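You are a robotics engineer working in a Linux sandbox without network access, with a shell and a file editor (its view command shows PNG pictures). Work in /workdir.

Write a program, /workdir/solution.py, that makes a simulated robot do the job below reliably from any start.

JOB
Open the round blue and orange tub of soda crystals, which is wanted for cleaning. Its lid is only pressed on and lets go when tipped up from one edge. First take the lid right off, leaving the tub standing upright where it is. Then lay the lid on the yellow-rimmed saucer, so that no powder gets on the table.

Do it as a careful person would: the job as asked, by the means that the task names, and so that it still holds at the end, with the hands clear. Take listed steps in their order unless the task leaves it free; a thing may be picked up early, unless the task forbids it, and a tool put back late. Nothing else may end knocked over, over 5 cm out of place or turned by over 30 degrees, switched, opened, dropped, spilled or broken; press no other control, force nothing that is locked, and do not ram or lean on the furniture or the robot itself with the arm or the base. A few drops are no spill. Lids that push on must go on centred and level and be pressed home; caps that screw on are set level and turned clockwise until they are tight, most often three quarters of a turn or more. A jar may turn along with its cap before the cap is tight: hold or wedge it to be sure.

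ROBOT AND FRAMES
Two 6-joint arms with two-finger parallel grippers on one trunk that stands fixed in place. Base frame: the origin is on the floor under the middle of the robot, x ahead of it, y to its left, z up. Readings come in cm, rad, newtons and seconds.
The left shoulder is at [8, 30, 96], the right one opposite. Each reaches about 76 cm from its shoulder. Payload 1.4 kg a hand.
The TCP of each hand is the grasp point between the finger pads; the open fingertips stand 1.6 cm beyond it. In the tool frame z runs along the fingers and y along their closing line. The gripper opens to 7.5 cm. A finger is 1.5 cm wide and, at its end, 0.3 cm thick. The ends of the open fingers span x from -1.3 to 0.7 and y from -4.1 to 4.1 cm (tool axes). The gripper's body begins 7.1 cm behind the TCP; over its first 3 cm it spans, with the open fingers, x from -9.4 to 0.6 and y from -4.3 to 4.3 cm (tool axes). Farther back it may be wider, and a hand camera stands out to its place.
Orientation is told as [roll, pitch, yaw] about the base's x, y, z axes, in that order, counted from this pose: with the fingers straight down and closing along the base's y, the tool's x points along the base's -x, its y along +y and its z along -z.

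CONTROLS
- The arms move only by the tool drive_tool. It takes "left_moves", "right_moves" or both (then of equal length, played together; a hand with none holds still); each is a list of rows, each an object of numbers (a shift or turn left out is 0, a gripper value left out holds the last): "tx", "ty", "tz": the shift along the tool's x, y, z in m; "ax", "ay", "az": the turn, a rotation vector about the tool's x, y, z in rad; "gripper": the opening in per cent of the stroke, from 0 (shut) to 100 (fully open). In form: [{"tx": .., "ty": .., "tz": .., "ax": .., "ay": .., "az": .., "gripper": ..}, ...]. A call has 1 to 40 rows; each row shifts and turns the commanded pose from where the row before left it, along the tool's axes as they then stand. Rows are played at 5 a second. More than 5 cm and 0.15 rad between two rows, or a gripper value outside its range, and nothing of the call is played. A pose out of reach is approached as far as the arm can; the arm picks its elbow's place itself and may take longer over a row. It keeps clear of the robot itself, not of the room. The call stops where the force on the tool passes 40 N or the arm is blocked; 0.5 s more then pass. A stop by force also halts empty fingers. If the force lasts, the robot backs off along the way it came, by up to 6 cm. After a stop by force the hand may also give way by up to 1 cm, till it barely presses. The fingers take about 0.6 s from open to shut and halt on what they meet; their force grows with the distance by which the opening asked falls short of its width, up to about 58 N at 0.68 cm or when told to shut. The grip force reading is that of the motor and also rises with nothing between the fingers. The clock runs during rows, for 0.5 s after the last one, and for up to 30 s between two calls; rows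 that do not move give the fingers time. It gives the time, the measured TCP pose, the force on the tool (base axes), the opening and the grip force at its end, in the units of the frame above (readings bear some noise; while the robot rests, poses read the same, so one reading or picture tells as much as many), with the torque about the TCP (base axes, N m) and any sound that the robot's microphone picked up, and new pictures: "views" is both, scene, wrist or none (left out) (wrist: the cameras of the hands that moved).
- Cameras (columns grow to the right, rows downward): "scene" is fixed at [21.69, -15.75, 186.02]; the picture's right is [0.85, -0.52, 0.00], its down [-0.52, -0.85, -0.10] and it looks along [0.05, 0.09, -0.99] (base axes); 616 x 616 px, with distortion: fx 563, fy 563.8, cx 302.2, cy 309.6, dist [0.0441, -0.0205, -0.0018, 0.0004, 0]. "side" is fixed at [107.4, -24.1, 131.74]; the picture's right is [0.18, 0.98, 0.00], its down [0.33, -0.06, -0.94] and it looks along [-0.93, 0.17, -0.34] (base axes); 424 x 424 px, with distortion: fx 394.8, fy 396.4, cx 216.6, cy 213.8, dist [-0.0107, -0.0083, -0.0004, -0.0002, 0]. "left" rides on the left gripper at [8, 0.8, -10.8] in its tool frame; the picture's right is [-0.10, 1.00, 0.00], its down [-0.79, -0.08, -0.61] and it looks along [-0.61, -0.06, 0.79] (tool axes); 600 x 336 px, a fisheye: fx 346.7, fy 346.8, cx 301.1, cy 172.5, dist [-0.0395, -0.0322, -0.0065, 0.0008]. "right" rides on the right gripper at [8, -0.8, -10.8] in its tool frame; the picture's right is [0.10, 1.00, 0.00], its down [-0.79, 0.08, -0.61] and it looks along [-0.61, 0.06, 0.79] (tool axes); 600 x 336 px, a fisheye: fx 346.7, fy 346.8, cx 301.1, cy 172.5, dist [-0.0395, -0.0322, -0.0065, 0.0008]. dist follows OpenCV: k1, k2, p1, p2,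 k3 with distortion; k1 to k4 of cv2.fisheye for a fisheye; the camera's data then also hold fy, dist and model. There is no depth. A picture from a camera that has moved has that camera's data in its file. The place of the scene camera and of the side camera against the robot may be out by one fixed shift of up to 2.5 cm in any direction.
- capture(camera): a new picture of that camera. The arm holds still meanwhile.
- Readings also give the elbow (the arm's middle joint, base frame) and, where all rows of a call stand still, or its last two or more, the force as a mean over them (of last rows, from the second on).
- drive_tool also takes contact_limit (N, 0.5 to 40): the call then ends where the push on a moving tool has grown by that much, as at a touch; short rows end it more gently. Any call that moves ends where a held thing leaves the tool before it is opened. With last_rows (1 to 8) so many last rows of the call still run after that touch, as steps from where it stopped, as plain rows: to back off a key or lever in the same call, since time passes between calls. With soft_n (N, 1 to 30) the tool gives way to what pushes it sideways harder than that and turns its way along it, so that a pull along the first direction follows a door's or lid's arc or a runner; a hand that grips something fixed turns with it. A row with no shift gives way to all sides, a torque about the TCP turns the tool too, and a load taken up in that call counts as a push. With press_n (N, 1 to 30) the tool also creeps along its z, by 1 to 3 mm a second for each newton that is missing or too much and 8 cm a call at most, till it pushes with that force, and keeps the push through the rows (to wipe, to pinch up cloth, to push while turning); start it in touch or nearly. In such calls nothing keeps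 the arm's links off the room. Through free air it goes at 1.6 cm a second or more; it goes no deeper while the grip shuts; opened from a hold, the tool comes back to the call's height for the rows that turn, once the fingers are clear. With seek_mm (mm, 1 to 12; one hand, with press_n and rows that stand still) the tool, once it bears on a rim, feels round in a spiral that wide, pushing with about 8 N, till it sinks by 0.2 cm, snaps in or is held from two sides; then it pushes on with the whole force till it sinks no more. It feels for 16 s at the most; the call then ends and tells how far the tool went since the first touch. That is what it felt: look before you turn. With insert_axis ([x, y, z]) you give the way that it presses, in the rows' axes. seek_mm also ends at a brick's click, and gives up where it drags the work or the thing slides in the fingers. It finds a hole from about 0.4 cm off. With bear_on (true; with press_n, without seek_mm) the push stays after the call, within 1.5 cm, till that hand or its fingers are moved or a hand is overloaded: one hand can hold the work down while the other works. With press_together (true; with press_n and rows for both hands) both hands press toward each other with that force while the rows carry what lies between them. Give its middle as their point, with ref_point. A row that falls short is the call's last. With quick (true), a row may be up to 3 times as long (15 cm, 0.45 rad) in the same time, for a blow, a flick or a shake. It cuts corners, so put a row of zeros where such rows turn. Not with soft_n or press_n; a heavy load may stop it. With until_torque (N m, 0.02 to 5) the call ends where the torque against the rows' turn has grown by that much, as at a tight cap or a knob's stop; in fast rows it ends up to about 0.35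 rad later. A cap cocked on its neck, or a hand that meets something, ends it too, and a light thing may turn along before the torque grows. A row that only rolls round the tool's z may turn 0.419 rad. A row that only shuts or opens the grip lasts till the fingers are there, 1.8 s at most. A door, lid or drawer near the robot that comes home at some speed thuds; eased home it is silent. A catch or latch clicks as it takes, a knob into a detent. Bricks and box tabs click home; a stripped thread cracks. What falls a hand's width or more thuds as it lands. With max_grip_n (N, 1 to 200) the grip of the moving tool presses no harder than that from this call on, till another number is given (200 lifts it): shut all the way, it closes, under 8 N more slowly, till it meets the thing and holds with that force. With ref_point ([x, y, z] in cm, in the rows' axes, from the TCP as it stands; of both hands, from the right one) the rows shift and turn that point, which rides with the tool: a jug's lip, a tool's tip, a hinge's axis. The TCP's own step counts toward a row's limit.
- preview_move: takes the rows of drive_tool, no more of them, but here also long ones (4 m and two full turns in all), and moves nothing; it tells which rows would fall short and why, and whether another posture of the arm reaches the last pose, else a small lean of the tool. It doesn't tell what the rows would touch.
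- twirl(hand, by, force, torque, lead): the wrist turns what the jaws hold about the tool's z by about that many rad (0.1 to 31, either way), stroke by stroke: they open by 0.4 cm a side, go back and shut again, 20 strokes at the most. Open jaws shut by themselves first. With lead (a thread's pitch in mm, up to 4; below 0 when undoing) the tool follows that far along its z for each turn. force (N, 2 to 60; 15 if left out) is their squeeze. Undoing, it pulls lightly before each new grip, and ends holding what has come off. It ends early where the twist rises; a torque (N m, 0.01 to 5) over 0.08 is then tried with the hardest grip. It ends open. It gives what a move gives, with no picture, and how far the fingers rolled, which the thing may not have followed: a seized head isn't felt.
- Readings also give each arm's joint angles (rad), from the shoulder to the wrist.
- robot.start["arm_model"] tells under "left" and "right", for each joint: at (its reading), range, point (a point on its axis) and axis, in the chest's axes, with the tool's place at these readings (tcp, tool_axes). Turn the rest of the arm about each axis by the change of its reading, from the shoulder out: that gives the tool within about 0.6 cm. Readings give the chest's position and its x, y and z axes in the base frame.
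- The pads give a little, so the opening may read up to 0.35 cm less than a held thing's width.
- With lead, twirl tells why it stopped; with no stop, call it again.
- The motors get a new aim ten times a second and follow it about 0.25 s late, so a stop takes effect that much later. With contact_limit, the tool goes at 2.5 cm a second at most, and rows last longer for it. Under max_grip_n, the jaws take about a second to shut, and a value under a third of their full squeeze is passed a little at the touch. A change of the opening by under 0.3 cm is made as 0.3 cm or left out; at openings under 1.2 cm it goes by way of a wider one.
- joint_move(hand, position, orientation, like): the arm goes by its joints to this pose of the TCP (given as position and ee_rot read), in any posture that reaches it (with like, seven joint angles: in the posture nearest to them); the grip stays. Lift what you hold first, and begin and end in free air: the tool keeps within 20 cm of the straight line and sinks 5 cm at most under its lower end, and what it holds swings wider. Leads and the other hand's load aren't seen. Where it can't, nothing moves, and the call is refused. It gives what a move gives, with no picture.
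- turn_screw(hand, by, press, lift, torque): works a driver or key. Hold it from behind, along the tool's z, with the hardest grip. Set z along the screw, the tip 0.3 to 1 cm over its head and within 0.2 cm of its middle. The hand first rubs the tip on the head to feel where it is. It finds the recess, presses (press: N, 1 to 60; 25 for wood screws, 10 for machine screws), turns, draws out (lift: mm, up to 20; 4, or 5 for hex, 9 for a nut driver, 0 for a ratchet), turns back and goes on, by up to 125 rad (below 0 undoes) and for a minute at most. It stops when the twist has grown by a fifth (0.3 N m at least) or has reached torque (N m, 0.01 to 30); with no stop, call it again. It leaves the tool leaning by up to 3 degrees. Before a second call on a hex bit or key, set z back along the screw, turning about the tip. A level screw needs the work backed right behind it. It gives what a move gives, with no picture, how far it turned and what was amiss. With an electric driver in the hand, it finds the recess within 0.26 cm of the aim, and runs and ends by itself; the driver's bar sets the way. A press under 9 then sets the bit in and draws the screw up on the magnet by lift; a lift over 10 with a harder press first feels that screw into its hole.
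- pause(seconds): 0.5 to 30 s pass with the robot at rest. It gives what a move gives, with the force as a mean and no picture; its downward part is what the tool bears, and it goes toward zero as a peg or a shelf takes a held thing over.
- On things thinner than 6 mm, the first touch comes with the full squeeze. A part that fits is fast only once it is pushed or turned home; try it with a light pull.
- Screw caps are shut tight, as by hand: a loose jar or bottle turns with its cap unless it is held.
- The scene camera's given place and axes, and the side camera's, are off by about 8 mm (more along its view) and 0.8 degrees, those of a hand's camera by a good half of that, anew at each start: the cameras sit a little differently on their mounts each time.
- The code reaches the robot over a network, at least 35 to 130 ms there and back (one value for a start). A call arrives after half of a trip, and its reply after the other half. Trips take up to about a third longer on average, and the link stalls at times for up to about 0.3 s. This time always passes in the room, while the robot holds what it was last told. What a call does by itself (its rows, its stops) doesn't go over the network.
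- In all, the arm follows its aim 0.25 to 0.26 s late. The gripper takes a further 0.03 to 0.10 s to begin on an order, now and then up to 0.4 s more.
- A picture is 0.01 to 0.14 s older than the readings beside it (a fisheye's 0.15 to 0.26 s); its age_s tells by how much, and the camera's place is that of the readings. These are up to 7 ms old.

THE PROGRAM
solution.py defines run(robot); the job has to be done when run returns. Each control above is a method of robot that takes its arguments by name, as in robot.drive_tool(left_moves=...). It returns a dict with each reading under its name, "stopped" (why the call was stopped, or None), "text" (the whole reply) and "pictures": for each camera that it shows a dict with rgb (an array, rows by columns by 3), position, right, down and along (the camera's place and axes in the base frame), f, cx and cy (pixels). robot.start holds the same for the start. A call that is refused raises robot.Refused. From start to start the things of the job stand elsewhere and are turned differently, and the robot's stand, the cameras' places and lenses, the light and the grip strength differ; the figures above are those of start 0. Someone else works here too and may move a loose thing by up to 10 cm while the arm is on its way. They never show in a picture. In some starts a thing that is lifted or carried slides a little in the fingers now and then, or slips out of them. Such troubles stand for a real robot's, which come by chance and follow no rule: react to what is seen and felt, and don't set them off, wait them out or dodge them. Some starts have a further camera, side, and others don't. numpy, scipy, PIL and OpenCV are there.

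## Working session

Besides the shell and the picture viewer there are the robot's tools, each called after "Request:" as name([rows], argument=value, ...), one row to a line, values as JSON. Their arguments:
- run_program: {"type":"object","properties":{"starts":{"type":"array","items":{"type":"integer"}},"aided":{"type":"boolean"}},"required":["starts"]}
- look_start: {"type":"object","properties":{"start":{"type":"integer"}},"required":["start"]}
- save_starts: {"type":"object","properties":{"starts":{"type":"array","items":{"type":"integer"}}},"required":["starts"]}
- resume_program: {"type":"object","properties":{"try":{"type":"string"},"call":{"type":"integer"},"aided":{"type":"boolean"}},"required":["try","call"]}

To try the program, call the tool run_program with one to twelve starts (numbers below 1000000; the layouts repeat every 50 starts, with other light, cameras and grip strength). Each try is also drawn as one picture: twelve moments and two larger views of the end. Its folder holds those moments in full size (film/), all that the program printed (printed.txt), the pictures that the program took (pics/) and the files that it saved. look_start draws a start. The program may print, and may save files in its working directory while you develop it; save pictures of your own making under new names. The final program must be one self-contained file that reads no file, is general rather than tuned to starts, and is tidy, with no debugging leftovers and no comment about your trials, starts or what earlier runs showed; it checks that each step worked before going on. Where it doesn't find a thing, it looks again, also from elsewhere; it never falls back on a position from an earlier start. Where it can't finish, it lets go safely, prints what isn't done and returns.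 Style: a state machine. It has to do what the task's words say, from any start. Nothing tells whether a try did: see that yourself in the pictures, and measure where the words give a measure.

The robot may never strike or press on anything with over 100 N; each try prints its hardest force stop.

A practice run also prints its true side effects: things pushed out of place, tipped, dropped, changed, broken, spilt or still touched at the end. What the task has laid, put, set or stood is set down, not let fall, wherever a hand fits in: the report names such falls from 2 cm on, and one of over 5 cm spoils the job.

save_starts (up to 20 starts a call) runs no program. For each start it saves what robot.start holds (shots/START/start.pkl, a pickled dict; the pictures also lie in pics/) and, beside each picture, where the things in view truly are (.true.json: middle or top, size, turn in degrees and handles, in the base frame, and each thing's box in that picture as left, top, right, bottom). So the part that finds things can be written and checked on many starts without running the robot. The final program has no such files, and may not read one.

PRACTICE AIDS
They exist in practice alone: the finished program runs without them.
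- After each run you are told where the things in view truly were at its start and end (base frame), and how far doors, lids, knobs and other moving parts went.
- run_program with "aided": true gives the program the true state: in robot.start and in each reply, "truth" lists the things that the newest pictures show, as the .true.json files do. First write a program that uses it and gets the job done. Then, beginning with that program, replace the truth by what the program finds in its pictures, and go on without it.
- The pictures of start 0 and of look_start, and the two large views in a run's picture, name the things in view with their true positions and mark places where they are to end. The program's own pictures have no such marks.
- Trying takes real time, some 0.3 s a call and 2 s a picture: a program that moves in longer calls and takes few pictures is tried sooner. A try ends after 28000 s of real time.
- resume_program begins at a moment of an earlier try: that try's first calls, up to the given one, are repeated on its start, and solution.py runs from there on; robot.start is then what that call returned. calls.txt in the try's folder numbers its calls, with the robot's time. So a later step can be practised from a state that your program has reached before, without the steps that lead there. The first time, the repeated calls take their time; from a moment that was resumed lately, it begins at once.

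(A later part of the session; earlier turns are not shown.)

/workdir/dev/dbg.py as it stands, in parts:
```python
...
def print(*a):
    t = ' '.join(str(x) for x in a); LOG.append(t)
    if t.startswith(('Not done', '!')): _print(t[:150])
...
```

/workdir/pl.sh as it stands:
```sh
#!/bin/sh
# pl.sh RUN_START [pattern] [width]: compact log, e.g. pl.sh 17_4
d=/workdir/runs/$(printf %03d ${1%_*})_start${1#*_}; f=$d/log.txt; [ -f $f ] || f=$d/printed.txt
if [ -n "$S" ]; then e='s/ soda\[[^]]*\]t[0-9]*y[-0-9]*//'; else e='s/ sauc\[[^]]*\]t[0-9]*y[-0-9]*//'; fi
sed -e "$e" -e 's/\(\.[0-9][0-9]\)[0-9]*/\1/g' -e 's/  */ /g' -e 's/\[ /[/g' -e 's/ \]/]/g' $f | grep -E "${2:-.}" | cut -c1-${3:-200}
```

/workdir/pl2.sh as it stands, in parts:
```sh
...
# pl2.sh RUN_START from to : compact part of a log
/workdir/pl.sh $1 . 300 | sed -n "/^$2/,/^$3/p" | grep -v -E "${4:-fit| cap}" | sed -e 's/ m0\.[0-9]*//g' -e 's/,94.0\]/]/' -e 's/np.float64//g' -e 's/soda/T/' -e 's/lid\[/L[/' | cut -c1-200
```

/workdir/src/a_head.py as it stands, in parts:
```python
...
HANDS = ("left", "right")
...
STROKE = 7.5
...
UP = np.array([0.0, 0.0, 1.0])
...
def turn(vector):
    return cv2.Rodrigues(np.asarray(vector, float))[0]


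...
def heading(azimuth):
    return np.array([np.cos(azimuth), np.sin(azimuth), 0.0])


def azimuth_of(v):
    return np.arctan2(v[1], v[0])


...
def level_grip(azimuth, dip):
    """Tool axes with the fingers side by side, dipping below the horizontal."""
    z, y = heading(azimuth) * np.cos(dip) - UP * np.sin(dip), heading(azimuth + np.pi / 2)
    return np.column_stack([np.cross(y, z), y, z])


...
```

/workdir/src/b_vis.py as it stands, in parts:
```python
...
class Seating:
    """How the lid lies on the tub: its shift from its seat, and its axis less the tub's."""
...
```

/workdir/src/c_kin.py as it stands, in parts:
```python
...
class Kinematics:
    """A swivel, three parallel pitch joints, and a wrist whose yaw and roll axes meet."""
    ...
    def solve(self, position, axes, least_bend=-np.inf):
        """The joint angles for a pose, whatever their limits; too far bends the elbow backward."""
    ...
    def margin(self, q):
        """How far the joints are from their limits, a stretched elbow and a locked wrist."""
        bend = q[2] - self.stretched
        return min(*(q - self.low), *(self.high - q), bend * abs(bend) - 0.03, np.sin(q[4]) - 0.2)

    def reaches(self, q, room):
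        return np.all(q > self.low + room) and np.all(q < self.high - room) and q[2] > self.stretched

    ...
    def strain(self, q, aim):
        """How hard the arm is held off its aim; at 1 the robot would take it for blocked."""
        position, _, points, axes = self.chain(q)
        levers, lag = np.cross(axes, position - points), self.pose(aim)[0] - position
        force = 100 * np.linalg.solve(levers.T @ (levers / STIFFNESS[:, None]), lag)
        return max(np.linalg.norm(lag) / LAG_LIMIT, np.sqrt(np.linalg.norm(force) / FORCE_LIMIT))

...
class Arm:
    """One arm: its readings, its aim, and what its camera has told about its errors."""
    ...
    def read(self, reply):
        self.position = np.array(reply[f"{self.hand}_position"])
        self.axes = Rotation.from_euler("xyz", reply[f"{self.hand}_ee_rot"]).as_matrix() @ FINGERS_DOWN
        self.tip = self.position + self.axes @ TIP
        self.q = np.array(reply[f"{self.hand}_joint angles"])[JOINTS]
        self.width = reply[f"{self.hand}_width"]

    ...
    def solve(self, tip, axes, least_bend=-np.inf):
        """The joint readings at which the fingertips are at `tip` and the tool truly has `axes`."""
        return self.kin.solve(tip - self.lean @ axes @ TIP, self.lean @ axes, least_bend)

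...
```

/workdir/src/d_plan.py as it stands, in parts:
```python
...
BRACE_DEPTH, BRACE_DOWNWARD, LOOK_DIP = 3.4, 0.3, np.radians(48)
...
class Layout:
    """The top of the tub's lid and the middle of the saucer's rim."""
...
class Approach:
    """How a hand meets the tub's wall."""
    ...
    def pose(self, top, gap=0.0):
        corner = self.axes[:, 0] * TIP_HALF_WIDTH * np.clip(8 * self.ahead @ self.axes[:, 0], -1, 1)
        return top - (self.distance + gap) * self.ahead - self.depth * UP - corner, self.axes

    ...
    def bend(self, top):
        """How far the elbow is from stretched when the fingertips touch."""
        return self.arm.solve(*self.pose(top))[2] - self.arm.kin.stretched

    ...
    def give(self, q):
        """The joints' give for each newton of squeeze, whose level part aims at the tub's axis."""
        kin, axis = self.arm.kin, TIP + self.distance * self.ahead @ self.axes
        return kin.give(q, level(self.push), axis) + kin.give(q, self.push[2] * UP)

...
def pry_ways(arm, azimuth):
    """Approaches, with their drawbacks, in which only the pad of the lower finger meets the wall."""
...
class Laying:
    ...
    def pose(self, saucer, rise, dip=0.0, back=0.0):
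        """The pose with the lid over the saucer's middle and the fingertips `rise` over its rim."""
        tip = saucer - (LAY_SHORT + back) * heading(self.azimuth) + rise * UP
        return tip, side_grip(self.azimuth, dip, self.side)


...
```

Request:
run_program(starts=[2,3,52,53,102,103,153,121,16,56,26,31], aided=true)

```text
start 2: the program ran to its end; ended at 307 s after 187 calls; force stops 0; side effects: none; picture: runs/042_start2/film.png
truly, at the start (base frame, cm): soda crystals tub middle [67.5, -23.2, 94.0], turned -27.0 degrees; lid middle [67.5, -23.2, 99.2], turned -27.0 degrees; saucer middle [58.6, -0.1, 89.5], turned 140.0 degrees; round stool seat middle [14.0, -61.0, 64.3], turned to -0.0 degrees (shut -1350.0, open 4050.0)
truly, at the end (base frame, cm): soda crystals tub middle [71.7, -21.2, 94.0], turned -15.0 degrees; lid middle [70.4, -18.4, 99.5], turned -12.0 degrees; saucer middle [58.6, -0.1, 89.5], turned 140.0 degrees
truly, parts that move: round stool seat turns from -1350 (shut) to 4050 (open) degrees: -0 at the start, -0 to -0 on the way, -0 at the end
! pry: stopped in row 1 (left hand): the arm was blocked (hand on s
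! pry: stopped in row 2 (left hand): the arm was blocked (hand on s
! pry: stopped in row 1 (left hand): the arm was blocked (hand on s
! clamp: the tub and its lid are not where they were
! sight_tub: the right arm does not reach
! sight_tub: the left arm does not reach
! clamp: the tub and its lid are not where they were
! sight_tub: the left arm does not reach
Not done: take the lid off the tub and lay it on the saucer (the left arm does not reach).
! lid off 21.8 z99.5 t8 n187

start 3: the program ran to its end; ended at 222 s after 160 calls; force stops 0; side effects: none; picture: runs/042_start3/film.png
truly, at the start (base frame, cm): soda crystals tub middle [68.9, -20.8, 94.0], turned -126.0 degrees; lid middle [68.9, -20.8, 99.2], turned -126.0 degrees; saucer middle [64.4, -1.7, 89.5], turned -156.0 degrees; round stool seat middle [14.0, -61.0, 64.3], turned to -0.0 degrees (shut -1350.0, open 4050.0)
truly, at the end (base frame, cm): soda crystals tub middle [70.2, -19.2, 94.0], turned -140.0 degrees; lid middle [63.7, -1.0, 90.7], turned -118.0 degrees; saucer middle [64.6, -1.8, 89.5], turned -154.0 degrees
truly, parts that move: round stool seat turns from -1350 (shut) to 4050 (open) degrees: -0 at the start, -0 to -0 on the way, -0 at the end
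! sight_tub: the right arm does not reach
! Q6- Q7- Q9+ lid off 1.2 z90.7 t5 n160

start 52: the program ran to its end; ended at 128 s after 84 calls; force stops 0; side effects: none; picture: runs/042_start52/film.png
truly, at the start (base frame, cm): soda crystals tub middle [67.5, -23.2, 94.0], turned -27.0 degrees; lid middle [67.5, -23.2, 99.2], turned -27.0 degrees; saucer middle [58.6, -0.1, 89.5], turned 140.0 degrees; round stool seat middle [14.0, -61.0, 64.3], turned to -0.0 degrees (shut -1350.0, open 4050.0)
truly, at the end (base frame, cm): soda crystals tub middle [68.3, -23.5, 94.0], turned -31.0 degrees; lid middle [57.9, -0.3, 90.8], turned 15.0 degrees; saucer middle [59.2, 0.1, 89.5], turned 139.0 degrees
truly, parts that move: round stool seat turns from -1350 (shut) to 4050 (open) degrees: -0 at the start, -0 to -0 on the way, -0 at the end
! Q10+ lid off 1.4 z90.8 t7 n84

start 53: the program ran to its end; ended at 115 s after 95 calls; force stops 0; side effects: none; picture: runs/042_start53/film.png
truly, at the start (base frame, cm): soda crystals tub middle [68.9, -20.8, 94.0], turned -126.0 degrees; lid middle [68.9, -20.8, 99.2], turned -126.0 degrees; saucer middle [64.4, -1.7, 89.5], turned -156.0 degrees; round stool seat middle [14.0, -61.0, 64.3], turned to -0.0 degrees (shut -1350.0, open 4050.0)
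truly, at the end (base frame, cm): soda crystals tub middle [69.4, -18.8, 94.0], turned -131.0 degrees; lid middle [69.4, -18.8, 99.2], turned -131.0 degrees; saucer middle [64.4, -1.7, 89.5], turned -156.0 degrees
truly, parts that move: round stool seat turns from -1350 (shut) to 4050 (open) degrees: -0 at the start, -0 to -0 on the way, -0 at the end
! sight_tub: the right arm does not reach
! sight_tub: the right arm does not reach
! sight_tub: the right arm does not reach
! sight_tub: the right arm does not reach
! sight_tub: the right arm does not reach
! sight_tub: the right arm does not reach
! sight_tub: the right arm does not reach
! sight_tub: the right arm does not reach
Not done: take the lid off the tub and lay it on the saucer (the right arm does not reach).
! Q8- lid off 17.8 z99.2 t0 n95

start 102: the program ran to its end; ended at 116 s after 75 calls; force stops 0; side effects: none; picture: runs/042_start102/film.png
truly, at the start (base frame, cm): soda crystals tub middle [67.5, -23.2, 94.0], turned -27.0 degrees; lid middle [67.5, -23.2, 99.2], turned -27.0 degrees; saucer middle [58.6, -0.1, 89.5], turned 140.0 degrees; round stool seat middle [14.0, -61.0, 64.3], turned to -0.0 degrees (shut -1350.0, open 4050.0)
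truly, at the end (base frame, cm): soda crystals tub middle [68.3, -23.5, 94.0], turned -30.0 degrees; lid middle [58.0, -1.0, 90.8], turned 19.0 degrees; saucer middle [59.1, -0.1, 89.5], turned 141.0 degrees
truly, parts that move: round stool seat turns from -1350 (shut) to 4050 (open) degrees: -0 at the start, -0 to -0 on the way, -0 at the end
! pry: stopped in row 1 (left hand): the arm was blocked (hand on s
! lid off 1.4 z90.8 t6 n75

start 103: the program ran to its end; ended at 216 s after 145 calls; force stops 0; side effects: none; picture: runs/042_start103/film.png
truly, at the start (base frame, cm): soda crystals tub middle [68.9, -20.8, 94.0], turned -126.0 degrees; lid middle [68.9, -20.8, 99.2], turned -126.0 degrees; saucer middle [64.4, -1.7, 89.5], turned -156.0 degrees; round stool seat middle [14.0, -61.0, 64.3], turned to -0.0 degrees (shut -1350.0, open 4050.0)
truly, at the end (base frame, cm): soda crystals tub middle [70.6, -18.6, 94.0], turned -134.0 degrees; lid middle [65.7, -1.6, 90.8], turned -102.0 degrees; saucer middle [64.3, -1.7, 89.5], turned -156.0 degrees
truly, parts that move: round stool seat turns from -1350 (shut) to 4050 (open) degrees: -0 at the start, -0 to -0 on the way, -0 at the end
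! sight_tub: the right arm does not reach
! sight_tub: the right arm does not reach
! Q6- Q9+ lid off 1.4 z90.8 t6 n145

start 153: the program ran to its end; ended at 206 s after 140 calls; force stops 0; side effects: none; picture: runs/042_start153/film.png
truly, at the start (base frame, cm): soda crystals tub middle [68.9, -20.8, 94.0], turned -126.0 degrees; lid middle [68.9, -20.8, 99.2], turned -126.0 degrees; saucer middle [64.4, -1.7, 89.5], turned -156.0 degrees; round stool seat middle [14.0, -61.0, 64.3], turned to -0.0 degrees (shut -1350.0, open 4050.0)
truly, at the end (base frame, cm): soda crystals tub middle [70.5, -18.9, 94.0], turned -136.0 degrees; lid middle [65.3, -2.2, 90.7], turned -117.0 degrees; saucer middle [64.4, -1.7, 89.5], turned -156.0 degrees
truly, parts that move: round stool seat turns from -1350 (shut) to 4050 (open) degrees: -0 at the start, -0 to -0 on the way, -0 at the end
! sight_tub: the right arm does not reach
! Q8- Q12+ lid off 1.0 z90.7 t5 n140

start 121: the program ran to its end; ended at 71 s after 54 calls; force stops 0; side effects: none; picture: runs/042_start121/film.png
truly, at the start (base frame, cm): soda crystals tub middle [72.1, -10.9, 94.0], turned -17.0 degrees; lid middle [72.1, -10.9, 99.2], turned -17.0 degrees; saucer middle [54.4, -0.5, 89.5], turned -26.0 degrees; ramekin middle [80.0, -40.4, 90.9], turned -90.0 degrees; round stool seat middle [24.0, -61.0, 64.3], turned to -0.0 degrees (shut -1350.0, open 4050.0)
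truly, at the end (base frame, cm): soda crystals tub middle [72.1, -10.9, 94.0], turned -17.0 degrees; lid middle [72.1, -10.9, 99.2], turned -17.0 degrees; saucer middle [54.4, -0.5, 89.5], turned -26.0 degrees
truly, parts that move: round stool seat turns from -1350 (shut) to 4050 (open) degrees: -0 at the start, -0 to -0 on the way, -0 at the end
! sight_tub: the right arm does not reach
! sight_tub: the right arm does not reach
! sight_tub: the right arm does not reach
! sight_tub: the right arm does not reach
! sight_tub: the right arm does not reach
! sight_tub: the right arm does not reach
! sight_tub: the right arm does not reach
! sight_tub: the right arm does not reach
Not done: take the lid off the tub and lay it on the saucer (the right arm does not reach).
! lid off 20.5 z99.2 t0 n54

start 16: the program ran to its end; ended at 116 s after 76 calls; force stops 0; side effects: none; picture: runs/042_start16/film.png
truly, at the start (base frame, cm): soda crystals tub middle [51.2, -13.6, 94.0], turned 134.0 degrees; lid middle [51.2, -13.6, 99.2], turned 134.0 degrees; saucer middle [53.3, 18.4, 89.5], turned -50.0 degrees; round stool seat middle [19.0, -56.0, 64.3], turned to -0.0 degrees (shut -1350.0, open 4050.0); ramekin middle [67.3, -42.0, 90.9], turned -90.0 degrees
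truly, at the end (base frame, cm): soda crystals tub middle [51.9, -13.5, 94.0], turned 134.0 degrees; lid middle [52.5, 17.6, 90.8], turned 128.0 degrees; saucer middle [53.5, 18.5, 89.5], turned -50.0 degrees; ramekin middle [67.3, -42.0, 90.9], turned -90.0 degrees
truly, parts that move: round stool seat turns from -1350 (shut) to 4050 (open) degrees: -0 at the start, -0 to -0 on the way, -0 at the end
! Q15+ lid off 1.3 z90.8 t8 n76

start 56: the program ran to its end; ended at 125 s after 79 calls; force stops 0; side effects: none; picture: runs/042_start56/film.png
truly, at the start (base frame, cm): soda crystals tub middle [67.5, 12.7, 94.0], turned 80.0 degrees; lid middle [67.5, 12.7, 99.2], turned 80.0 degrees; saucer middle [67.7, -16.4, 89.5], turned 178.0 degrees; patterned cushion middle [45.0, 51.8, 81.5]; backed stool seat middle [51.6, 45.3, 68.7], turned to -0.0 degrees (shut -1350.0, open 4050.0)
truly, at the end (base frame, cm): soda crystals tub middle [67.9, 12.9, 94.0], turned 82.0 degrees; lid middle [67.1, -16.9, 90.7], turned 87.0 degrees; saucer middle [68.2, -16.3, 89.5], turned 179.0 degrees; patterned cushion middle [45.0, 51.8, 81.5]
truly, parts that move: backed stool seat turns from -1350 (shut) to 4050 (open) degrees: -0 at the start, -0 to -0 on the way, -0 at the end
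! Q13+ lid off 1.3 z90.7 t7 n79

start 26: the program ran to its end; ended at 120 s after 78 calls; force stops 0; side effects: none; picture: runs/042_start26/film.png
truly, at the start (base frame, cm): soda crystals tub middle [62.7, -20.2, 94.0], turned 173.0 degrees; lid middle [62.7, -20.2, 99.2], turned 173.0 degrees; saucer middle [54.2, 10.3, 89.5], turned 72.0 degrees; round stool seat middle [14.0, -41.0, 64.3], turned to -0.0 degrees (shut -1350.0, open 4050.0); ramekin middle [70.0, -35.9, 90.9], turned -90.0 degrees
truly, at the end (base frame, cm): soda crystals tub middle [63.5, -20.5, 94.0], turned 168.0 degrees; lid middle [52.9, 9.9, 90.8], turned -156.0 degrees; saucer middle [54.3, 10.3, 89.5], turned 72.0 degrees; monitor power button middle [45.8, -66.6, 103.6], slid to -0.0 (shut 0.0, open 0.2); ramekin middle [70.0, -35.9, 90.9], turned -90.0 degrees
truly, parts that move: round stool seat turns from -1350 (shut) to 4050 (open) degrees: -0 at the start, -0 to -0 on the way, -0 at the end; monitor power button slides from 0 (shut) to 2 (open) mm: -0 at the start, -0 to -0 on the way, -0 at the end
! Q15+ lid off 1.5 z90.8 t8 n78

start 31: the program ran to its end; ended at 130 s after 83 calls; force stops 0; side effects: none; picture: runs/042_start31/film.png
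truly, at the start (base frame, cm): soda crystals tub middle [66.2, -12.2, 94.0], turned -33.0 degrees; lid middle [66.2, -12.2, 99.2], turned -33.0 degrees; saucer middle [46.9, 16.2, 89.5], turned 89.0 degrees; ramekin middle [65.0, -39.9, 90.9], turned -90.0 degrees; monitor power button middle [40.8, -86.6, 103.6], slid to -0.0 (shut 0.0, open 0.2); round stool seat middle [9.0, -61.0, 64.3], turned to -0.0 degrees (shut -1350.0, open 4050.0)
truly, at the end (base frame, cm): soda crystals tub middle [66.9, -12.7, 94.0], turned -36.0 degrees; lid middle [46.3, 15.2, 90.8], turned 23.0 degrees; saucer middle [47.1, 16.3, 89.5], turned 90.0 degrees; ramekin middle [65.0, -39.9, 90.9], turned -90.0 degrees; monitor power button middle [40.8, -86.6, 103.6], slid to -0.0 (shut 0.0, open 0.2)
truly, parts that move: monitor power button slides from 0 (shut) to 2 (open) mm: -0 at the start, -0 to -0 on the way, -0 at the end; round stool seat turns from -1350 (shut) to 4050 (open) degrees: -0 at the start, -0 to -0 on the way, -0 at the end
! Q14+ lid off 1.4 z90.8 t8 n83
```

```bash
cd /workdir && ./pl.sh 42_2 . 300 | grep -v -E " cap|fit|discs|marks" | sed -e 's/np.float64//g' -e 's/ lid\[/ L[/' -e 's/,94.0\]/]/' -e 's/soda/T/' -e 's/ F\[[^]]*\]//g' -e 's/y-[0-9]*$//' | cut -c1-175 | sed -n 6,125p
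```

```text
 #5 t13 | l [64.4 -13.19 109.87] e[-0.16 0.37 0.28] w7.51 m0.56 | r [57.74 -28.79 107.98] e[-0.36 0.04 0.37] w7.51 m0.14 T[67.5,-23.2]t0y-27 L[67.5,-23.2,99.2]t0
 locate [66.47 -24.31 102.27]
 locate [68.17 -22.91 99.48]
 PLAN [68.51 -23.52 100.11] [59.94 0.27 90.91] left in -88 hd -68 dip -3 s0.98 off[-2.04 -0.79 2.16] | right in 54 hd 54 dip 36 s0.00 off[-0.34 0.61 -0.63] [(5.4), (1.8)]
 #8 t20 | l [64.02 -13.86 112.99] e[-0.29 -0. 1.2] w1.26 m0.53 | r [57.72 -28.31 106.43] e[-0.02 -0.09 -0.53] w7.51 m0.27 T[67.5,-23.2]t0y-27 L[67.5,-23.2,99.2]t0
 locate [66.4 -23.78 102.12]
 locate [68.14 -22.62 99.54]
 #11 t24 | l [66.55 -15.64 98.99] e[-0.11 -0.02 0.33] w1.26 m0.37 | r [64.13 -28.33 95.61] e[-0.07 0.09 0.35] w7.51 m0.25 T[67.5,-23.2]t0y-27 L[67.5,-23.2,99.2]t0
clamp
 locate [66.29 -24.18 102.51]
 #13 t26 | l [66.53 -16.72 100.1] e[0.02 0.29 0.97] w1.26 m0.27 T[67.5,-23.2]t0y-27 L[67.5,-23.2,99.2]t0
 locate [66.03 -24.51 102.55]
 #15 t27 | l [66.17 -17.25 99.39] e[0.08 0.03 -0.55] w1.26 m0.28 T[67.5,-23.2]t0y-27 L[67.5,-23.2,99.2]t0
 locate [68. -22.8 99.81]
 #17 t29 | r [64.5 -27.75 95.9] e[-0.03 -0.23 0.56] w7.51 m0.20 T[67.5,-23.2]t0y-27 L[67.5,-23.2,99.2]t0
 #18 t30 | l [66.29 -17.88 100.48] e[-0.02 0.27 1.27] w1.26 m0.20 | r [64.98 -26.83 95.86] e[-0.06 -0.1 0.51] w7.51 m0.16 T[67.5,-23.2]t0y-27 L[67.5,-23.2,99.2]t0
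 #19 t31 | l [66.31 -17.99 99.43] e[0.09 0.27 0.98] w1.26 m0.21 T[67.5,-23.2]t0y-27 L[67.5,-23.2,99.2]t0
 #20 t32 | l [66.31 -17.98 100.07] e[0.05 0.04 -0.75] w1.26 m0.20 T[67.5,-23.2]t0y-27 L[67.5,-23.2,99.2]t0
 #21 t34 | l [66.16 -18.05 99.19] e[-0.07 0. 0.6] w1.26 m0.21 T[67.5,-23.2]t0y-27 L[67.5,-23.2,99.2]t0
 #22 t35 | l [66.52 -18.56 99.95] e[0.2 0.54 0.87] w1.26 m0.13 | r [65.32 -26.43 95.83] e[-0.26 -0.27 0.47] w7.51 m0.10 T[67.6,-23.3]t0y-28 L[67.6,-23.3,99.2]t0
 #23 t36 | l [66.47 -18.77 100.] e[1.49 1.84 1.08] w1.26 m0.12 | r [65.32 -26.07 95.6] e[0.26 -1.74 0.63] w7.51 m0.10 T[67.6,-23.3]t0y-28 L[67.6,-23.3,99.2]t0
 #24 t37 | l [66.33 -18.92 100.04] e[2.72 3.15 1.29] w1.26 m0.12 | r [65.33 -25.93 95.34] e[0.83 -3.39 0.75] w7.51 m0.09 T[67.6,-23.3]t0y-28 L[67.6,-23.3,99.2]t0
 #25 t38 | l [66.21 -19.1 100.09] e[4. 4.39 1.52] w1.26 m0.12 | r [65.37 -25.76 95.03] e[1.49 -4.97 0.78] w7.51 m0.10 T[67.7,-23.3]t0y-28 L[67.7,-23.3,99.2]t0
 #26 t38 | l [66.18 -19.15 100.05] e[4.33 4.68 1.52] w1.26 m0.12 | r [65.4 -25.74 94.69] e[1.68 -5.39 0.53] w7.51 m0.09 T[67.7,-23.3]t0y-28 L[67.7,-23.3,99.2]t0
 SQUEEZE 9.75 [(array([-0., -9., -1.]), 0.78), (array([-0., 10., -1.]), 0.59)]
pry
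 #27 t40 | l [66.25 -19.07 100.43] e[4.58 4.57 -2.51] w1.78 m0.11 T[67.7,-23.4]t0y-28 L[67.7,-23.4,99.2]t0
 #29 STOP stopped in row 1 (left hand): the arm was blocked (hand on something outside); the commanded pose is now the measured one []
 #29 t41 | l [66.87 -18.49 100.19] e[-0.01 -0.02 0.] w3.37 m0.12 T[67.8,-23.5]t0y-27 L[67.8,-23.5,99.3]t0
 lid_gap 0.11
! pry: stopped in row 1 (left hand): the arm was blocked (hand on s
recover
 #31 t43 | l [66.73 -18.6 100.3] e[-0.14 -0.12 0.11] w1.26 m0.12 T[67.8,-23.5]t0y-27 L[67.8,-23.5,99.3]t0
 #32 t44 | r [65.59 -26.31 94.52] e[0.01 -0.04 0.06] w7.51 m0.09 T[67.8,-23.5]t0y-27 L[67.8,-23.5,99.3]t0
 #33 t45 | l [66.49 -18.73 100.44] e[-0.38 -0.27 1.31] w1.26 m0.09 | r [65.51 -26.51 95.59] e[-0.1 -0.03 -0.8] w7.51 m0.12 T[67.8,-23.5]t0y-27 L[67.8,-23.5,99.3]t0
 #34 t47 | l [66.58 -18.91 99.12] e[-0.28 -0.35 1.] w1.26 m0.08 T[67.8,-23.5]t0y-27 L[67.8,-23.5,99.3]t0
 #35 t48 | l [66.53 -18.86 99.2] e[-0.41 -0.59 -0.93] w1.26 m0.09 T[67.8,-23.5]t0y-27 L[67.8,-23.5,99.3]t0
 #36 t50 | l [66.5 -18.83 99.66] e[-0.41 -0.58 -1.06] w1.26 m0.09 T[67.8,-23.5]t0y-27 L[67.8,-23.5,99.3]t0
 #37 t51 | l [65.66 -16.73 100.17] e[-0.49 -0.73 -0.63] w1.26 m0.36 | r [63.93 -27.99 95.66] e[-0.11 0.46 -0.74] w7.51 m0.24 T[67.8,-23.5]t0y-27 L[67.8,-23.5,99.3]t0
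survey
 #38 t58 | l [34.75 30.06 106.7] e[0.93 0.25 -0.34] w1.26 m0.22 | r [34.08 -30.15 107.21] e[0.26 -0.32 0.18] w7.51 m0.19 T[67.8,-23.5]t0y-27 L[67.8,-23.5,99.3]t0
sight_tub
 PLAN [68.75 -23.99 100.11] [59.94 0.27 90.91] left in -88 hd -52 dip 4 s0.96 off[0. 0. 2.44] | right in 54 hd 54 dip 28 s0.00 off[0. 0. -0.3] [(13.8), (2.5)]
 #42 t67 | l [62.72 -12.14 114.02] e[-0.05 0.44 0.07] w7.51 m0.72 | r [55.91 -30.25 108.91] e[-0.33 0.13 0.11] w7.51 m0.22 T[67.8,-23.5]t0y-27 L[67.8,-23.5,99.3]t0
 locate [66.72 -24.37 102.41]
 locate [68.58 -23.19 99.6]
 PLAN [68.75 -23.99 100.11] [59.94 0.27 90.91] left in -88 hd -68 dip -3 s0.98 off[-2.03 -0.38 2.3] | right in 54 hd 54 dip 28 s0.00 off[-0.17 0.8 -0.51] [(6.0), (2.5)]
 #45 t70 | l [63.89 -11.65 114.07] e[-0.24 0.18 0.26] w1.26 m0.59 | r [56.13 -29.77 108.08] e[0.07 -0.2 -0.5] w7.51 m0.26 T[67.8,-23.5]t0y-27 L[67.8,-23.5,99.3]t0
 locate [66.88 -24.12 102.28]
 locate [68.49 -22.91 99.65]
 #48 t75 | l [67. -16. 99.41] e[-0.06 0.13 0.62] w1.26 m0.27 | r [64.45 -28.52 95.66] e[-0.39 0.1 0.2] w7.51 m0.41 T[67.8,-23.5]t0y-27 L[67.8,-23.5,99.3]t0
clamp
 SQUEEZE 9.75 [(array([3., -2., 0.]), 0.45), (array([-0., -0., 1.]), 0.29)]
ease
 #49 t76 | l [66.99 -12.75 98.42] e[0.03 -0.11 -1.71] w1.26 m0.54 T[67.8,-23.5]t0y-27 L[67.8,-23.5,99.3]t0
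 #50 t77 | l [66.8 -13.02 99.04] e[0.07 0.11 -2.37] w1.26 m0.54 T[67.8,-23.5]t0y-27 L[67.8,-23.5,99.3]t0
 locate [68.32 -23.17 99.97]
 #52 t79 | r [64.96 -28.12 95.82] e[-0.05 -0.19 0.48] w7.51 m0.39 T[67.8,-23.5]t0y-27 L[67.8,-23.5,99.3]t0
 #53 t80 | r [65.49 -27.27 96.01] e[-0.08 -0.17 0.38] w7.51 m0.35 T[67.8,-23.5]t0y-27 L[67.8,-23.5,99.3]t0
 #54 t82 | r [65.75 -26.88 96.09] e[-0.39 -0.46 0.41] w7.51 m0.31 T[67.8,-23.5]t0y-28 L[67.9,-23.5,99.3]t0
 #55 t84 | r [66.13 -24.59 95.7] e[0.23 -1.29 -0.74] w7.51 m0.43 T[68.4,-21.9]t0y-28 L[68.3,-21.9,99.3]t0
 #56 t85 | r [66.02 -24.42 95.68] e[0.36 -1.47 -1.05] w7.51 m0.45 T[68.3,-21.7]t0y-29 L[68.3,-21.7,99.3]t0
 #57 t87 | r [65.9 -24.37 95.84] e[0.19 -1.4 -0.27] w7.51 m0.43 T[68.3,-21.6]t0y-29 L[68.3,-21.7,99.3]t0
 #58 t88 | r [66.04 -24.36 95.87] e[0.32 -1.39 -0.49] w7.51 m0.44 T[68.3,-21.6]t0y-29 L[68.3,-21.7,99.3]t0
 #59 t89 | r [64.19 -25.69 95.75] e[0.21 -0.01 -0.69] w7.51 m0.44 T[68.3,-21.6]t0y-29 L[68.3,-21.7,99.3]t0
survey
 #60 t96 | l [34.1 29.74 107.09] e[0.3 -0.1 0.06] w1.26 m0.19 | r [34.15 -29.98 106.99] e[0.35 -0.11 -0.04] w7.51 m0.19 T[68.3,-21.6]t0y-29 L[68.3,-21.7,99.3]t0
sight_tub
 PLAN [69.22 -22.1 100.11] [59.94 0.27 90.91] left in -88 hd -58 dip -6 s0.99 off[0. 0. 2.17] | right in 54 hd 54 dip 28 s0.00 off[0. 0. -0.14] [(9.1), (2.7)]
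 #64 t105 | l [64.48 -9.86 113.79] e[-0.02 0.33 0.12] w7.47 m0.56 | r [56.54 -28.41 109.21] e[-0.17 0.07 0.24] w7.51 m0.09 T[68.3,-21.6]t0y-29 L[68.3,-21.7,99.3]t0
 locate [67. -22.46 102.3]
 locate [69.02 -21.35 99.59]
 PLAN [69.22 -22.1 100.11] [59.94 0.27 90.91] left in -88 hd -68 dip -3 s0.98 off[-2.22 -0.36 2.19] | right in 54 hd 54 dip 28 s0.00 off[-0.2 0.75 -0.52] [(3.9), (2.6)]
 #67 t109 | l [64.15 -9.83 114.43] e[-0.26 0.09 0.71] w1.26 m0.57 | r [56.59 -28.04 108.07] e[0.09 -0.31 -0.5] w7.51 m0.22 T[68.3,-21.6]t0y-29 L[68.3,-21.7,99.3]t0
 locate [67.34 -22.23 102.23]
 locate [68.95 -21.07 99.71]
 #70 t114 | l [67.53 -14.06 99.61] e[0.03 0.23 0.57] w1.26 m0.36 | r [65.24 -26.67 95.94] e[-0.13 0.15 0.31] w7.51 m0.42 T[68.3,-21.6]t0y-29 L[68.3,-21.7,99.3]t0
clamp
 locate [66.94 -22.79 102.56]
 #72 t116 | l [67.06 -15.35 99.85] e[-0.1 0.24 0.88] w1.26 m0.31 T[68.3,-21.6]t0y-29 L[68.3,-21.7,99.3]t0
 locate [66.94 -22.74 102.57]
 locate [68.83 -21.29 100.]
 #75 t120 | l [67.23 -16.2 99.81] e[-0.05 0.25 0.9] w1.26 m0.23 | r [65.91 -25.32 96.12] e[0.01 -0.09 0.57] w7.51 m0.37 T[68.3,-21.6]t0y-29 L[68.3,-21.7,99.3]t0
 #76 t121 | l [67.4 -16.94 99.74] e[0.13 0.44 0.88] w1.26 m0.16 | r [66.21 -24.78 95.93] e[-0.24 -0.28 0.45] w7.51 m0.34 T[68.4,-21.6]t0y-29 L[68.4,-21.7,99.3]t0
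 #77 t122 | l [67.36 -17.15 99.85] e[1.4 1.78 1.12] w1.26 m0.14 | r [66.22 -24.42 95.81] e[0.38 -1.74 0.79] w7.51 m0.31 T[68.4,-21.7]t0y-29 L[68.4,-21.7,99.3]t0
 #78 t123 | l [67.24 -17.34 99.8] e[2.64 3.11 1.21] w1.26 m0.14 | r [66.24 -24.26 95.47] e[1.04 -3.35 0.85] w7.51 m0.33 T[68.5,-21.7]t0y-29 L[68.4,-21.7,99.3]t0
 #79 t124 | l [67.15 -17.49 99.83] e[3.94 4.41 1.38] w1.26 m0.14 | r [66.25 -24.09 95.21] e[1.76 -4.92 0.99] w7.51 m0.30 T[68.5,-21.7]t0y-29 L[68.5,-21.7,99.3]t0
 #80 t124 | l [67.09 -17.57 99.82] e[4.59 5.04 1.44] w1.26 m0.14 | r [66.24 -24.05 95.1] e[2.12 -5.73 1.08] w7.51 m0.31 T[68.5,-21.7]t0y-29 L[68.5,-21.7,99.3]t0
 #81 t125 | l [67.07 -17.65 99.81] e[4.92 5.3 1.47] w1.26 m0.13 | r [66.24 -24.01 94.98] e[2.3 -6.12 1.04] w7.51 m0.30 T[68.5,-21.7]t0y-29 L[68.5,-21.7,99.3]t0
 SQUEEZE 11.25 [(array([-0., -10., -0.]), 0.94), (array([0., 11., -2.]), 0.64)]
pry
 #82 STOP stopped in row 2 (left hand): the arm was blocked (hand on something outside); the commanded pose is now the measured one []
 #82 t127 | l [67.52 -17.1 99.78] e[-0.06 -0.03 0.02] w1.85 m0.15 T[68.6,-21.8]t0y-29 L[68.6,-21.8,99.3]t0
! pry: stopped in row 2 (left hand): the arm was blocked (hand on s
recover
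 #83 t128 | l [67.56 -17.06 99.81] e[-0.02 0.01 0.05] w1.33 m0.14 T[68.6,-21.8]t0y-29 L[68.6,-21.8,99.3]t0
 #84 t129 | r [66.44 -24.58 94.94] e[-0.05 -0.04 -0.05] w7.51 m0.30 T[68.6,-21.8]t0y-29 L[68.6,-21.8,99.3]t0
 #85 t130 | r [66.4 -24.65 95.35] e[-0.05 0.02 -1.28] w7.51 m0.33 T[68.6,-21.8]t0y-29 L[68.6,-21.8,99.3]t0
 #86 t131 | r [66.37 -24.62 95.55] e[-0.08 -0.11 -1.49] w7.51 m0.33 T[68.6,-21.8]t0y-29 L[68.6,-21.8,99.3]t0
 #87 t132 | r [66.38 -24.63 95.76] e[-0.18 -0.17 -1.58] w7.51 m0.33 T[68.6,-21.8]t0y-29 L[68.6,-21.8,99.3]t0
 #88 t134 | l [66.87 -14.86 99.62] e[-0.25 -0.6 -0.77] w1.33 m0.36 | r [64.58 -26.43 96.15] e[-0.13 0.48 -0.92] w7.51 m0.42 T[68.6,-21.8]t0y-29 L[68.6,-21.8,99.3]t0
survey
 #89 t141 | l [34.64 30.06 106.65] e[0.83 0.24 -0.38] w1.33 m0.22 | r [34.07 -30.24 107.15] e[0.27 -0.41 0.13] w7.51 m0.18 T[68.6,-21.8]t0y-29 L[68.6,-21.8,99.3]t0
sight_tub
 PLAN [69.69 -22.1 100.11] [59.94 0.27 90.91] left in -88 hd -58 dip 3 s0.96 off[0. 0. 2.46] | right in 54 hd 54 dip 28 s0.00 off[0. 0. -0.11] [(11.3), (2.9)]
 #93 t149 | l [64.04 -7.78 116.1] e[-0.11 0.38 0.23] w7.47 m0.68 | r [55.05 -29.46 110.42] e[-0.04 0.08 -0.08] w7.51 m0.10 T[68.6,-21.8]t0y-29 L[68.6,-21.8,99.3]t0
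 locate [67.62 -22.77 102.24]
 locate [69.33 -21.48 99.57]
 PLAN [69.69 -22.1 100.11] [59.94 0.27 90.91] left in -88 hd -68 dip -3 s0.98 off[-2.07 -0.67 2.13] | right in 54 hd 54 dip 28 s0.00 off[-0.36 0.62 -0.54] [(5.2), (2.6)]
 #96 t153 | l [64.33 -8.09 115.93] e[-0.27 0.05 0.38] w1.26 m0.55 | r [54.85 -29.14 109.59] e[0.12 -0.22 -0.47] w7.51 m0.24 T[68.6,-21.8]t0y-29 L[68.6,-21.8,99.3]t0
 locate [67.75 -22.44 102.14]
 locate [69.35 -21.2 99.58]
 #99 t158 | l [67.9 -14.25 99.35] e[-0.06 0.2 0.78] w1.26 m0.29 | r [65.55 -26.81 95.74] e[-0.21 0.15 0.28] w7.51 m0.42 T[68.6,-21.8]t0y-29 L[68.6,-21.8,99.3]t0
clamp
 locate [67.29 -22.99 102.57]
 #101 t160 | l [67.54 -15.59 99.83] e[-0.03 0.17 0.83] w1.26 m0.23 T[68.6,-21.8]t0y-29 L[68.6,-21.8,99.3]t0
 locate [67.37 -22.95 102.44]
 locate [69.09 -21.46 99.95]
 #104 t163 | r [65.55 -26.5 95.77] e[-0.1 -0.34 0.26] w7.51 m0.43 T[68.6,-21.8]t0y-29 L[68.6,-21.8,99.3]t0
 locate [69.05 -21.12 99.95]
```

```bash
cd /workdir && cat > dev/t57.py <<'EOF'
exec(open('dev/dv.py').read()); exec(open('src/d_plan.py').read())
class A: solve=Arm.solve
def qmax(a,lay,pry):
    q=a.arm.solve(*a.pose(lay.tub)); k=a.arm.kin
    if k.margin(q)<0.03: return 0
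    for Q in np.arange(2,40,0.5):
        aim=q+Q*a.give(q)+(k.give(q,2.7*UP) if pry else 0)
        if k.strain(q,aim)>0.95 or not k.reaches(aim,-0.02): break
    return Q
for i in map(int,sys.argv[1:]):
    s=pickle.load(open(f'shots/{i}/start.pkl','rb')); t={}
    for f in glob.glob(f'shots/{i}/pics/*.true.json'): t.update({x['name']:np.array(x['centre']) for x in json.load(open(f))['things']})
    arms=[]
    for h in HANDS:
        a=A(); a.hand=h; a.kin=Kinematics(s,h); a.offset=np.zeros(3); a.lean=turn([0,-0.02,0]); arms.append(a)
    lay=Layout(t['lid']+.5*UP+[0.7,-0.3,0],t['saucer']+UP,Seating()); print(i,lay.tub)
    def best(ways,pry):
        r=[(qmax(w,lay,pry),w) for w in ways]; Q,w=max(r,key=lambda x:min(x[0],20)+x[1].arm.kin.margin(x[1].arm.solve(*x[1].pose(lay.tub)))); q=w.arm.solve(*w.pose(lay.tub))
        return f"Q{Q:4.1f} h{np.degrees(azimuth_of(w.axes[:,2])):4.0f} m{w.arm.kin.margin(q):5.2f} b{w.bend(lay.tub):5.2f}"
    for az in np.radians([-95,-87.5,-80,-72.5,-65,-57.5]):
        o=f"{np.degrees(az):5.0f} far: {best([w for _,w in pry_ways(arms[0],az)],1)} | near side: {best([w for _,w in pry_ways(arms[1],az+np.pi)],1)}"
        for dip in (36,28,20):
            ws=[Approach(arms[1],heading(az+np.pi+sl),heading(az+np.pi)-0.3*UP,level_grip(az+np.pi+sl,np.radians(dip)),BRACE_DEPTH,STROKE) for sl in np.radians([-20,-30,-38,-43])]
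            o+=f" | V{dip}: {best(ws,0)}"
        print(o)
EOF
python3 dev/t57.py 2 3 21 31
```

```text
2 [ 68.2 -23.5  99.7]
  -95 far: Q 0.0 h -59 m-0.00 b 0.16 | near side: Q20.0 h  49 m 0.22 b 0.92 | V36: Q17.0 h  55 m 0.08 b 0.33 | V28: Q17.0 h  55 m 0.40 b 0.68 | V20: Q17.0 h  55 m 0.31 b 0.92
  -88 far: Q 3.0 h -58 m 0.08 b 0.33 | near side: Q19.5 h  56 m 0.11 b 0.49 | V36: Q16.0 h  54 m 0.11 b 0.37 | V28: Q16.0 h  54 m 0.41 b 0.71 | V20: Q17.5 h  63 m 0.22 b 0.51
  -80 far: Q15.0 h -44 m 0.03 b 0.25 | near side: Q 0.0 h  64 m 0.02 b 1.00 | V36: Q 0.0 h  57 m-0.04 b-0.08 | V28: Q16.0 h  57 m 0.30 b 0.58 | V20: Q16.5 h  62 m 0.23 b 0.55
  -72 far: Q20.0 h -43 m 0.12 b 0.39 | near side: Q 0.0 h  71 m-0.09 b 0.23 | V36: Q 0.0 h  64 m-0.49 b-0.68 | V28: Q 0.0 h  64 m-0.25 b-0.45 | V20: Q17.0 h  64 m 0.06 b 0.30
  -65 far: Q22.5 h -35 m 0.28 b 0.56 | near side: Q 0.0 h  79 m-1.64 b-1.27 | V36: Q 0.0 h  72 m-0.97 b-0.97 | V28: Q 0.0 h  72 m-0.82 b-0.89 | V20: Q 0.0 h  72 m-0.66 b-0.79
  -58 far: Q24.0 h -22 m 0.39 b 0.65 | near side: Q 0.0 h  87 m-2.34 b-1.52 | V36: Q 0.0 h  80 m-1.46 b-1.20 | V28: Q 0.0 h  80 m-1.42 b-1.18 | V20: Q 0.0 h  80 m-1.42 b-1.18
3 [ 69.6 -21.1  99.7]
  -95 far: Q 0.0 h -59 m 0.02 b 0.21 | near side: Q19.5 h  55 m 0.17 b 0.57 | V36: Q16.0 h  47 m 0.36 b 0.62 | V28: Q16.5 h  55 m 0.33 b 0.60 | V20: Q16.5 h  55 m 0.35 b 0.86
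  -88 far: Q 5.0 h -58 m 0.11 b 0.37 | near side: Q18.5 h  56 m 0.14 b 0.47 | V36: Q15.0 h  49 m 0.24 b 0.52 | V28: Q15.5 h  54 m 0.36 b 0.62 | V20: Q16.5 h  63 m 0.17 b 0.45
  -80 far: Q16.0 h -44 m 0.03 b 0.25 | near side: Q16.5 h  64 m 0.06 b 0.96 | V36: Q 0.0 h  57 m-0.15 b-0.35 | V28: Q15.5 h  57 m 0.20 b 0.48 | V20: Q16.0 h  62 m 0.21 b 0.49
  -72 far: Q20.0 h -43 m 0.10 b 0.36 | near side: Q 0.0 h  71 m-0.06 b 0.45 | V36: Q 0.0 h  64 m-0.59 b-0.75 | V28: Q 0.0 h  64 m-0.32 b-0.53 | V20: Q 0.0 h  64 m 0.01 b 0.19
  -65 far: Q20.5 h -35 m 0.32 b 0.61 | near side: Q 0.0 h  79 m-1.43 b-1.18 | V36: Q 0.0 h  72 m-1.06 b-1.02 | V28: Q 0.0 h  72 m-0.88 b-0.92 | V20: Q 0.0 h  72 m-0.67 b-0.80
  -58 far: Q22.5 h -22 m 0.46 b 0.70 | near side: Q 0.0 h  87 m-2.41 b-1.54 | V36: Q 0.0 h  80 m-1.55 b-1.23 | V28: Q 0.0 h  80 m-1.47 b-1.20 | V20: Q 0.0 h  80 m-1.42 b-1.18
21 [ 72.8 -11.2  99.7]
  -95 far: Q12.0 h -65 m 0.12 b 0.39 | near side: Q17.5 h  55 m 0.07 b 0.32 | V36: Q14.5 h  42 m 0.11 b 0.38 | V28: Q14.5 h  42 m 0.57 b 0.77 | V20: Q15.0 h  55 m 0.41 b 0.66
  -88 far: Q13.5 h -68 m 0.15 b 0.42 | near side: Q15.5 h  72 m 0.08 b 0.56 | V36: Q 0.0 h  49 m-0.15 b-0.34 | V28: Q14.0 h  49 m 0.28 b 0.55 | V20: Q14.0 h  54 m 0.44 b 0.68
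  -80 far: Q16.0 h -44 m 0.17 b 0.45 | near side: Q14.5 h  70 m 0.12 b 0.60 | V36: Q 0.0 h  57 m-0.47 b-0.66 | V28: Q 0.0 h  57 m-0.07 b-0.21 | V20: Q13.5 h  57 m 0.30 b 0.58
  -72 far: Q19.0 h -72 m 0.22 b 0.50 | near side: Q14.0 h  71 m 0.09 b 0.43 | V36: Q 0.0 h  64 m-0.84 b-0.90 | V28: Q 0.0 h  64 m-0.49 b-0.68 | V20: Q 0.0 h  64 m-0.14 b-0.33
  -65 far: Q20.0 h -55 m 0.56 b 0.84 | near side: Q 0.0 h  79 m-0.22 b-0.43 | V36: Q 0.0 h  72 m-1.26 b-1.11 | V28: Q 0.0 h  72 m-0.97 b-0.97 | V20: Q 0.0 h  72 m-0.66 b-0.80
  -58 far: Q21.0 h -48 m 0.67 b 0.95 | near side: Q 0.0 h  87 m-1.40 b-1.17 | V36: Q 0.0 h  80 m-1.71 b-1.30 | V28: Q 0.0 h  80 m-1.52 b-1.22 | V20: Q 0.0 h  80 m-1.30 b-1.12
31 [ 66.9 -12.5  99.7]
  -95 far: Q15.5 h -59 m 0.26 b 0.54 | near side: Q20.0 h  49 m 0.30 b 1.18 | V36: Q17.5 h  55 m 0.48 b 0.71 | V28: Q18.5 h  65 m 0.32 b 0.59 | V20: Q18.5 h  65 m 0.32 b 0.85
  -88 far: Q18.0 h -88 m 0.18 b 0.51 | near side: Q20.0 h  63 m 0.18 b 0.70 | V36: Q16.0 h  49 m 0.63 b 0.86 | V28: Q17.0 h  63 m 0.44 b 0.71 | V20: Q18.0 h  72 m 0.12 b 0.39
  -80 far: Q20.5 h -60 m 0.36 b 0.62 | near side: Q19.5 h  70 m 0.04 b 0.30 | V36: Q16.0 h  62 m 0.13 b 0.40 | V28: Q16.0 h  62 m 0.44 b 0.73 | V20: Q17.0 h  70 m 0.26 b 0.59
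  -72 far: Q20.0 h -63 m 0.60 b 1.13 | near side: Q16.5 h  71 m 0.07 b 1.05 | V36: Q 0.0 h  64 m-0.01 b 0.15 | V28: Q15.5 h  64 m 0.35 b 0.62 | V20: Q16.0 h  69 m 0.26 b 0.63
  -65 far: Q22.5 h -55 m 0.58 b 1.23 | near side: Q 0.0 h  79 m-0.05 b 0.63 | V36: Q 0.0 h  72 m-0.45 b-0.64 | V28: Q 0.0 h  72 m-0.16 b-0.36 | V20: Q16.0 h  72 m 0.16 b 0.44
  -58 far: Q21.5 h -27 m 0.77 b 1.20 | near side: Q 0.0 h  87 m-1.25 b-1.10 | V36: Q 0.0 h  80 m-0.92 b-0.94 | V28: Q 0.0 h  80 m-0.73 b-0.84 | V20: Q 0.0 h  80 m-0.52 b-0.70
```

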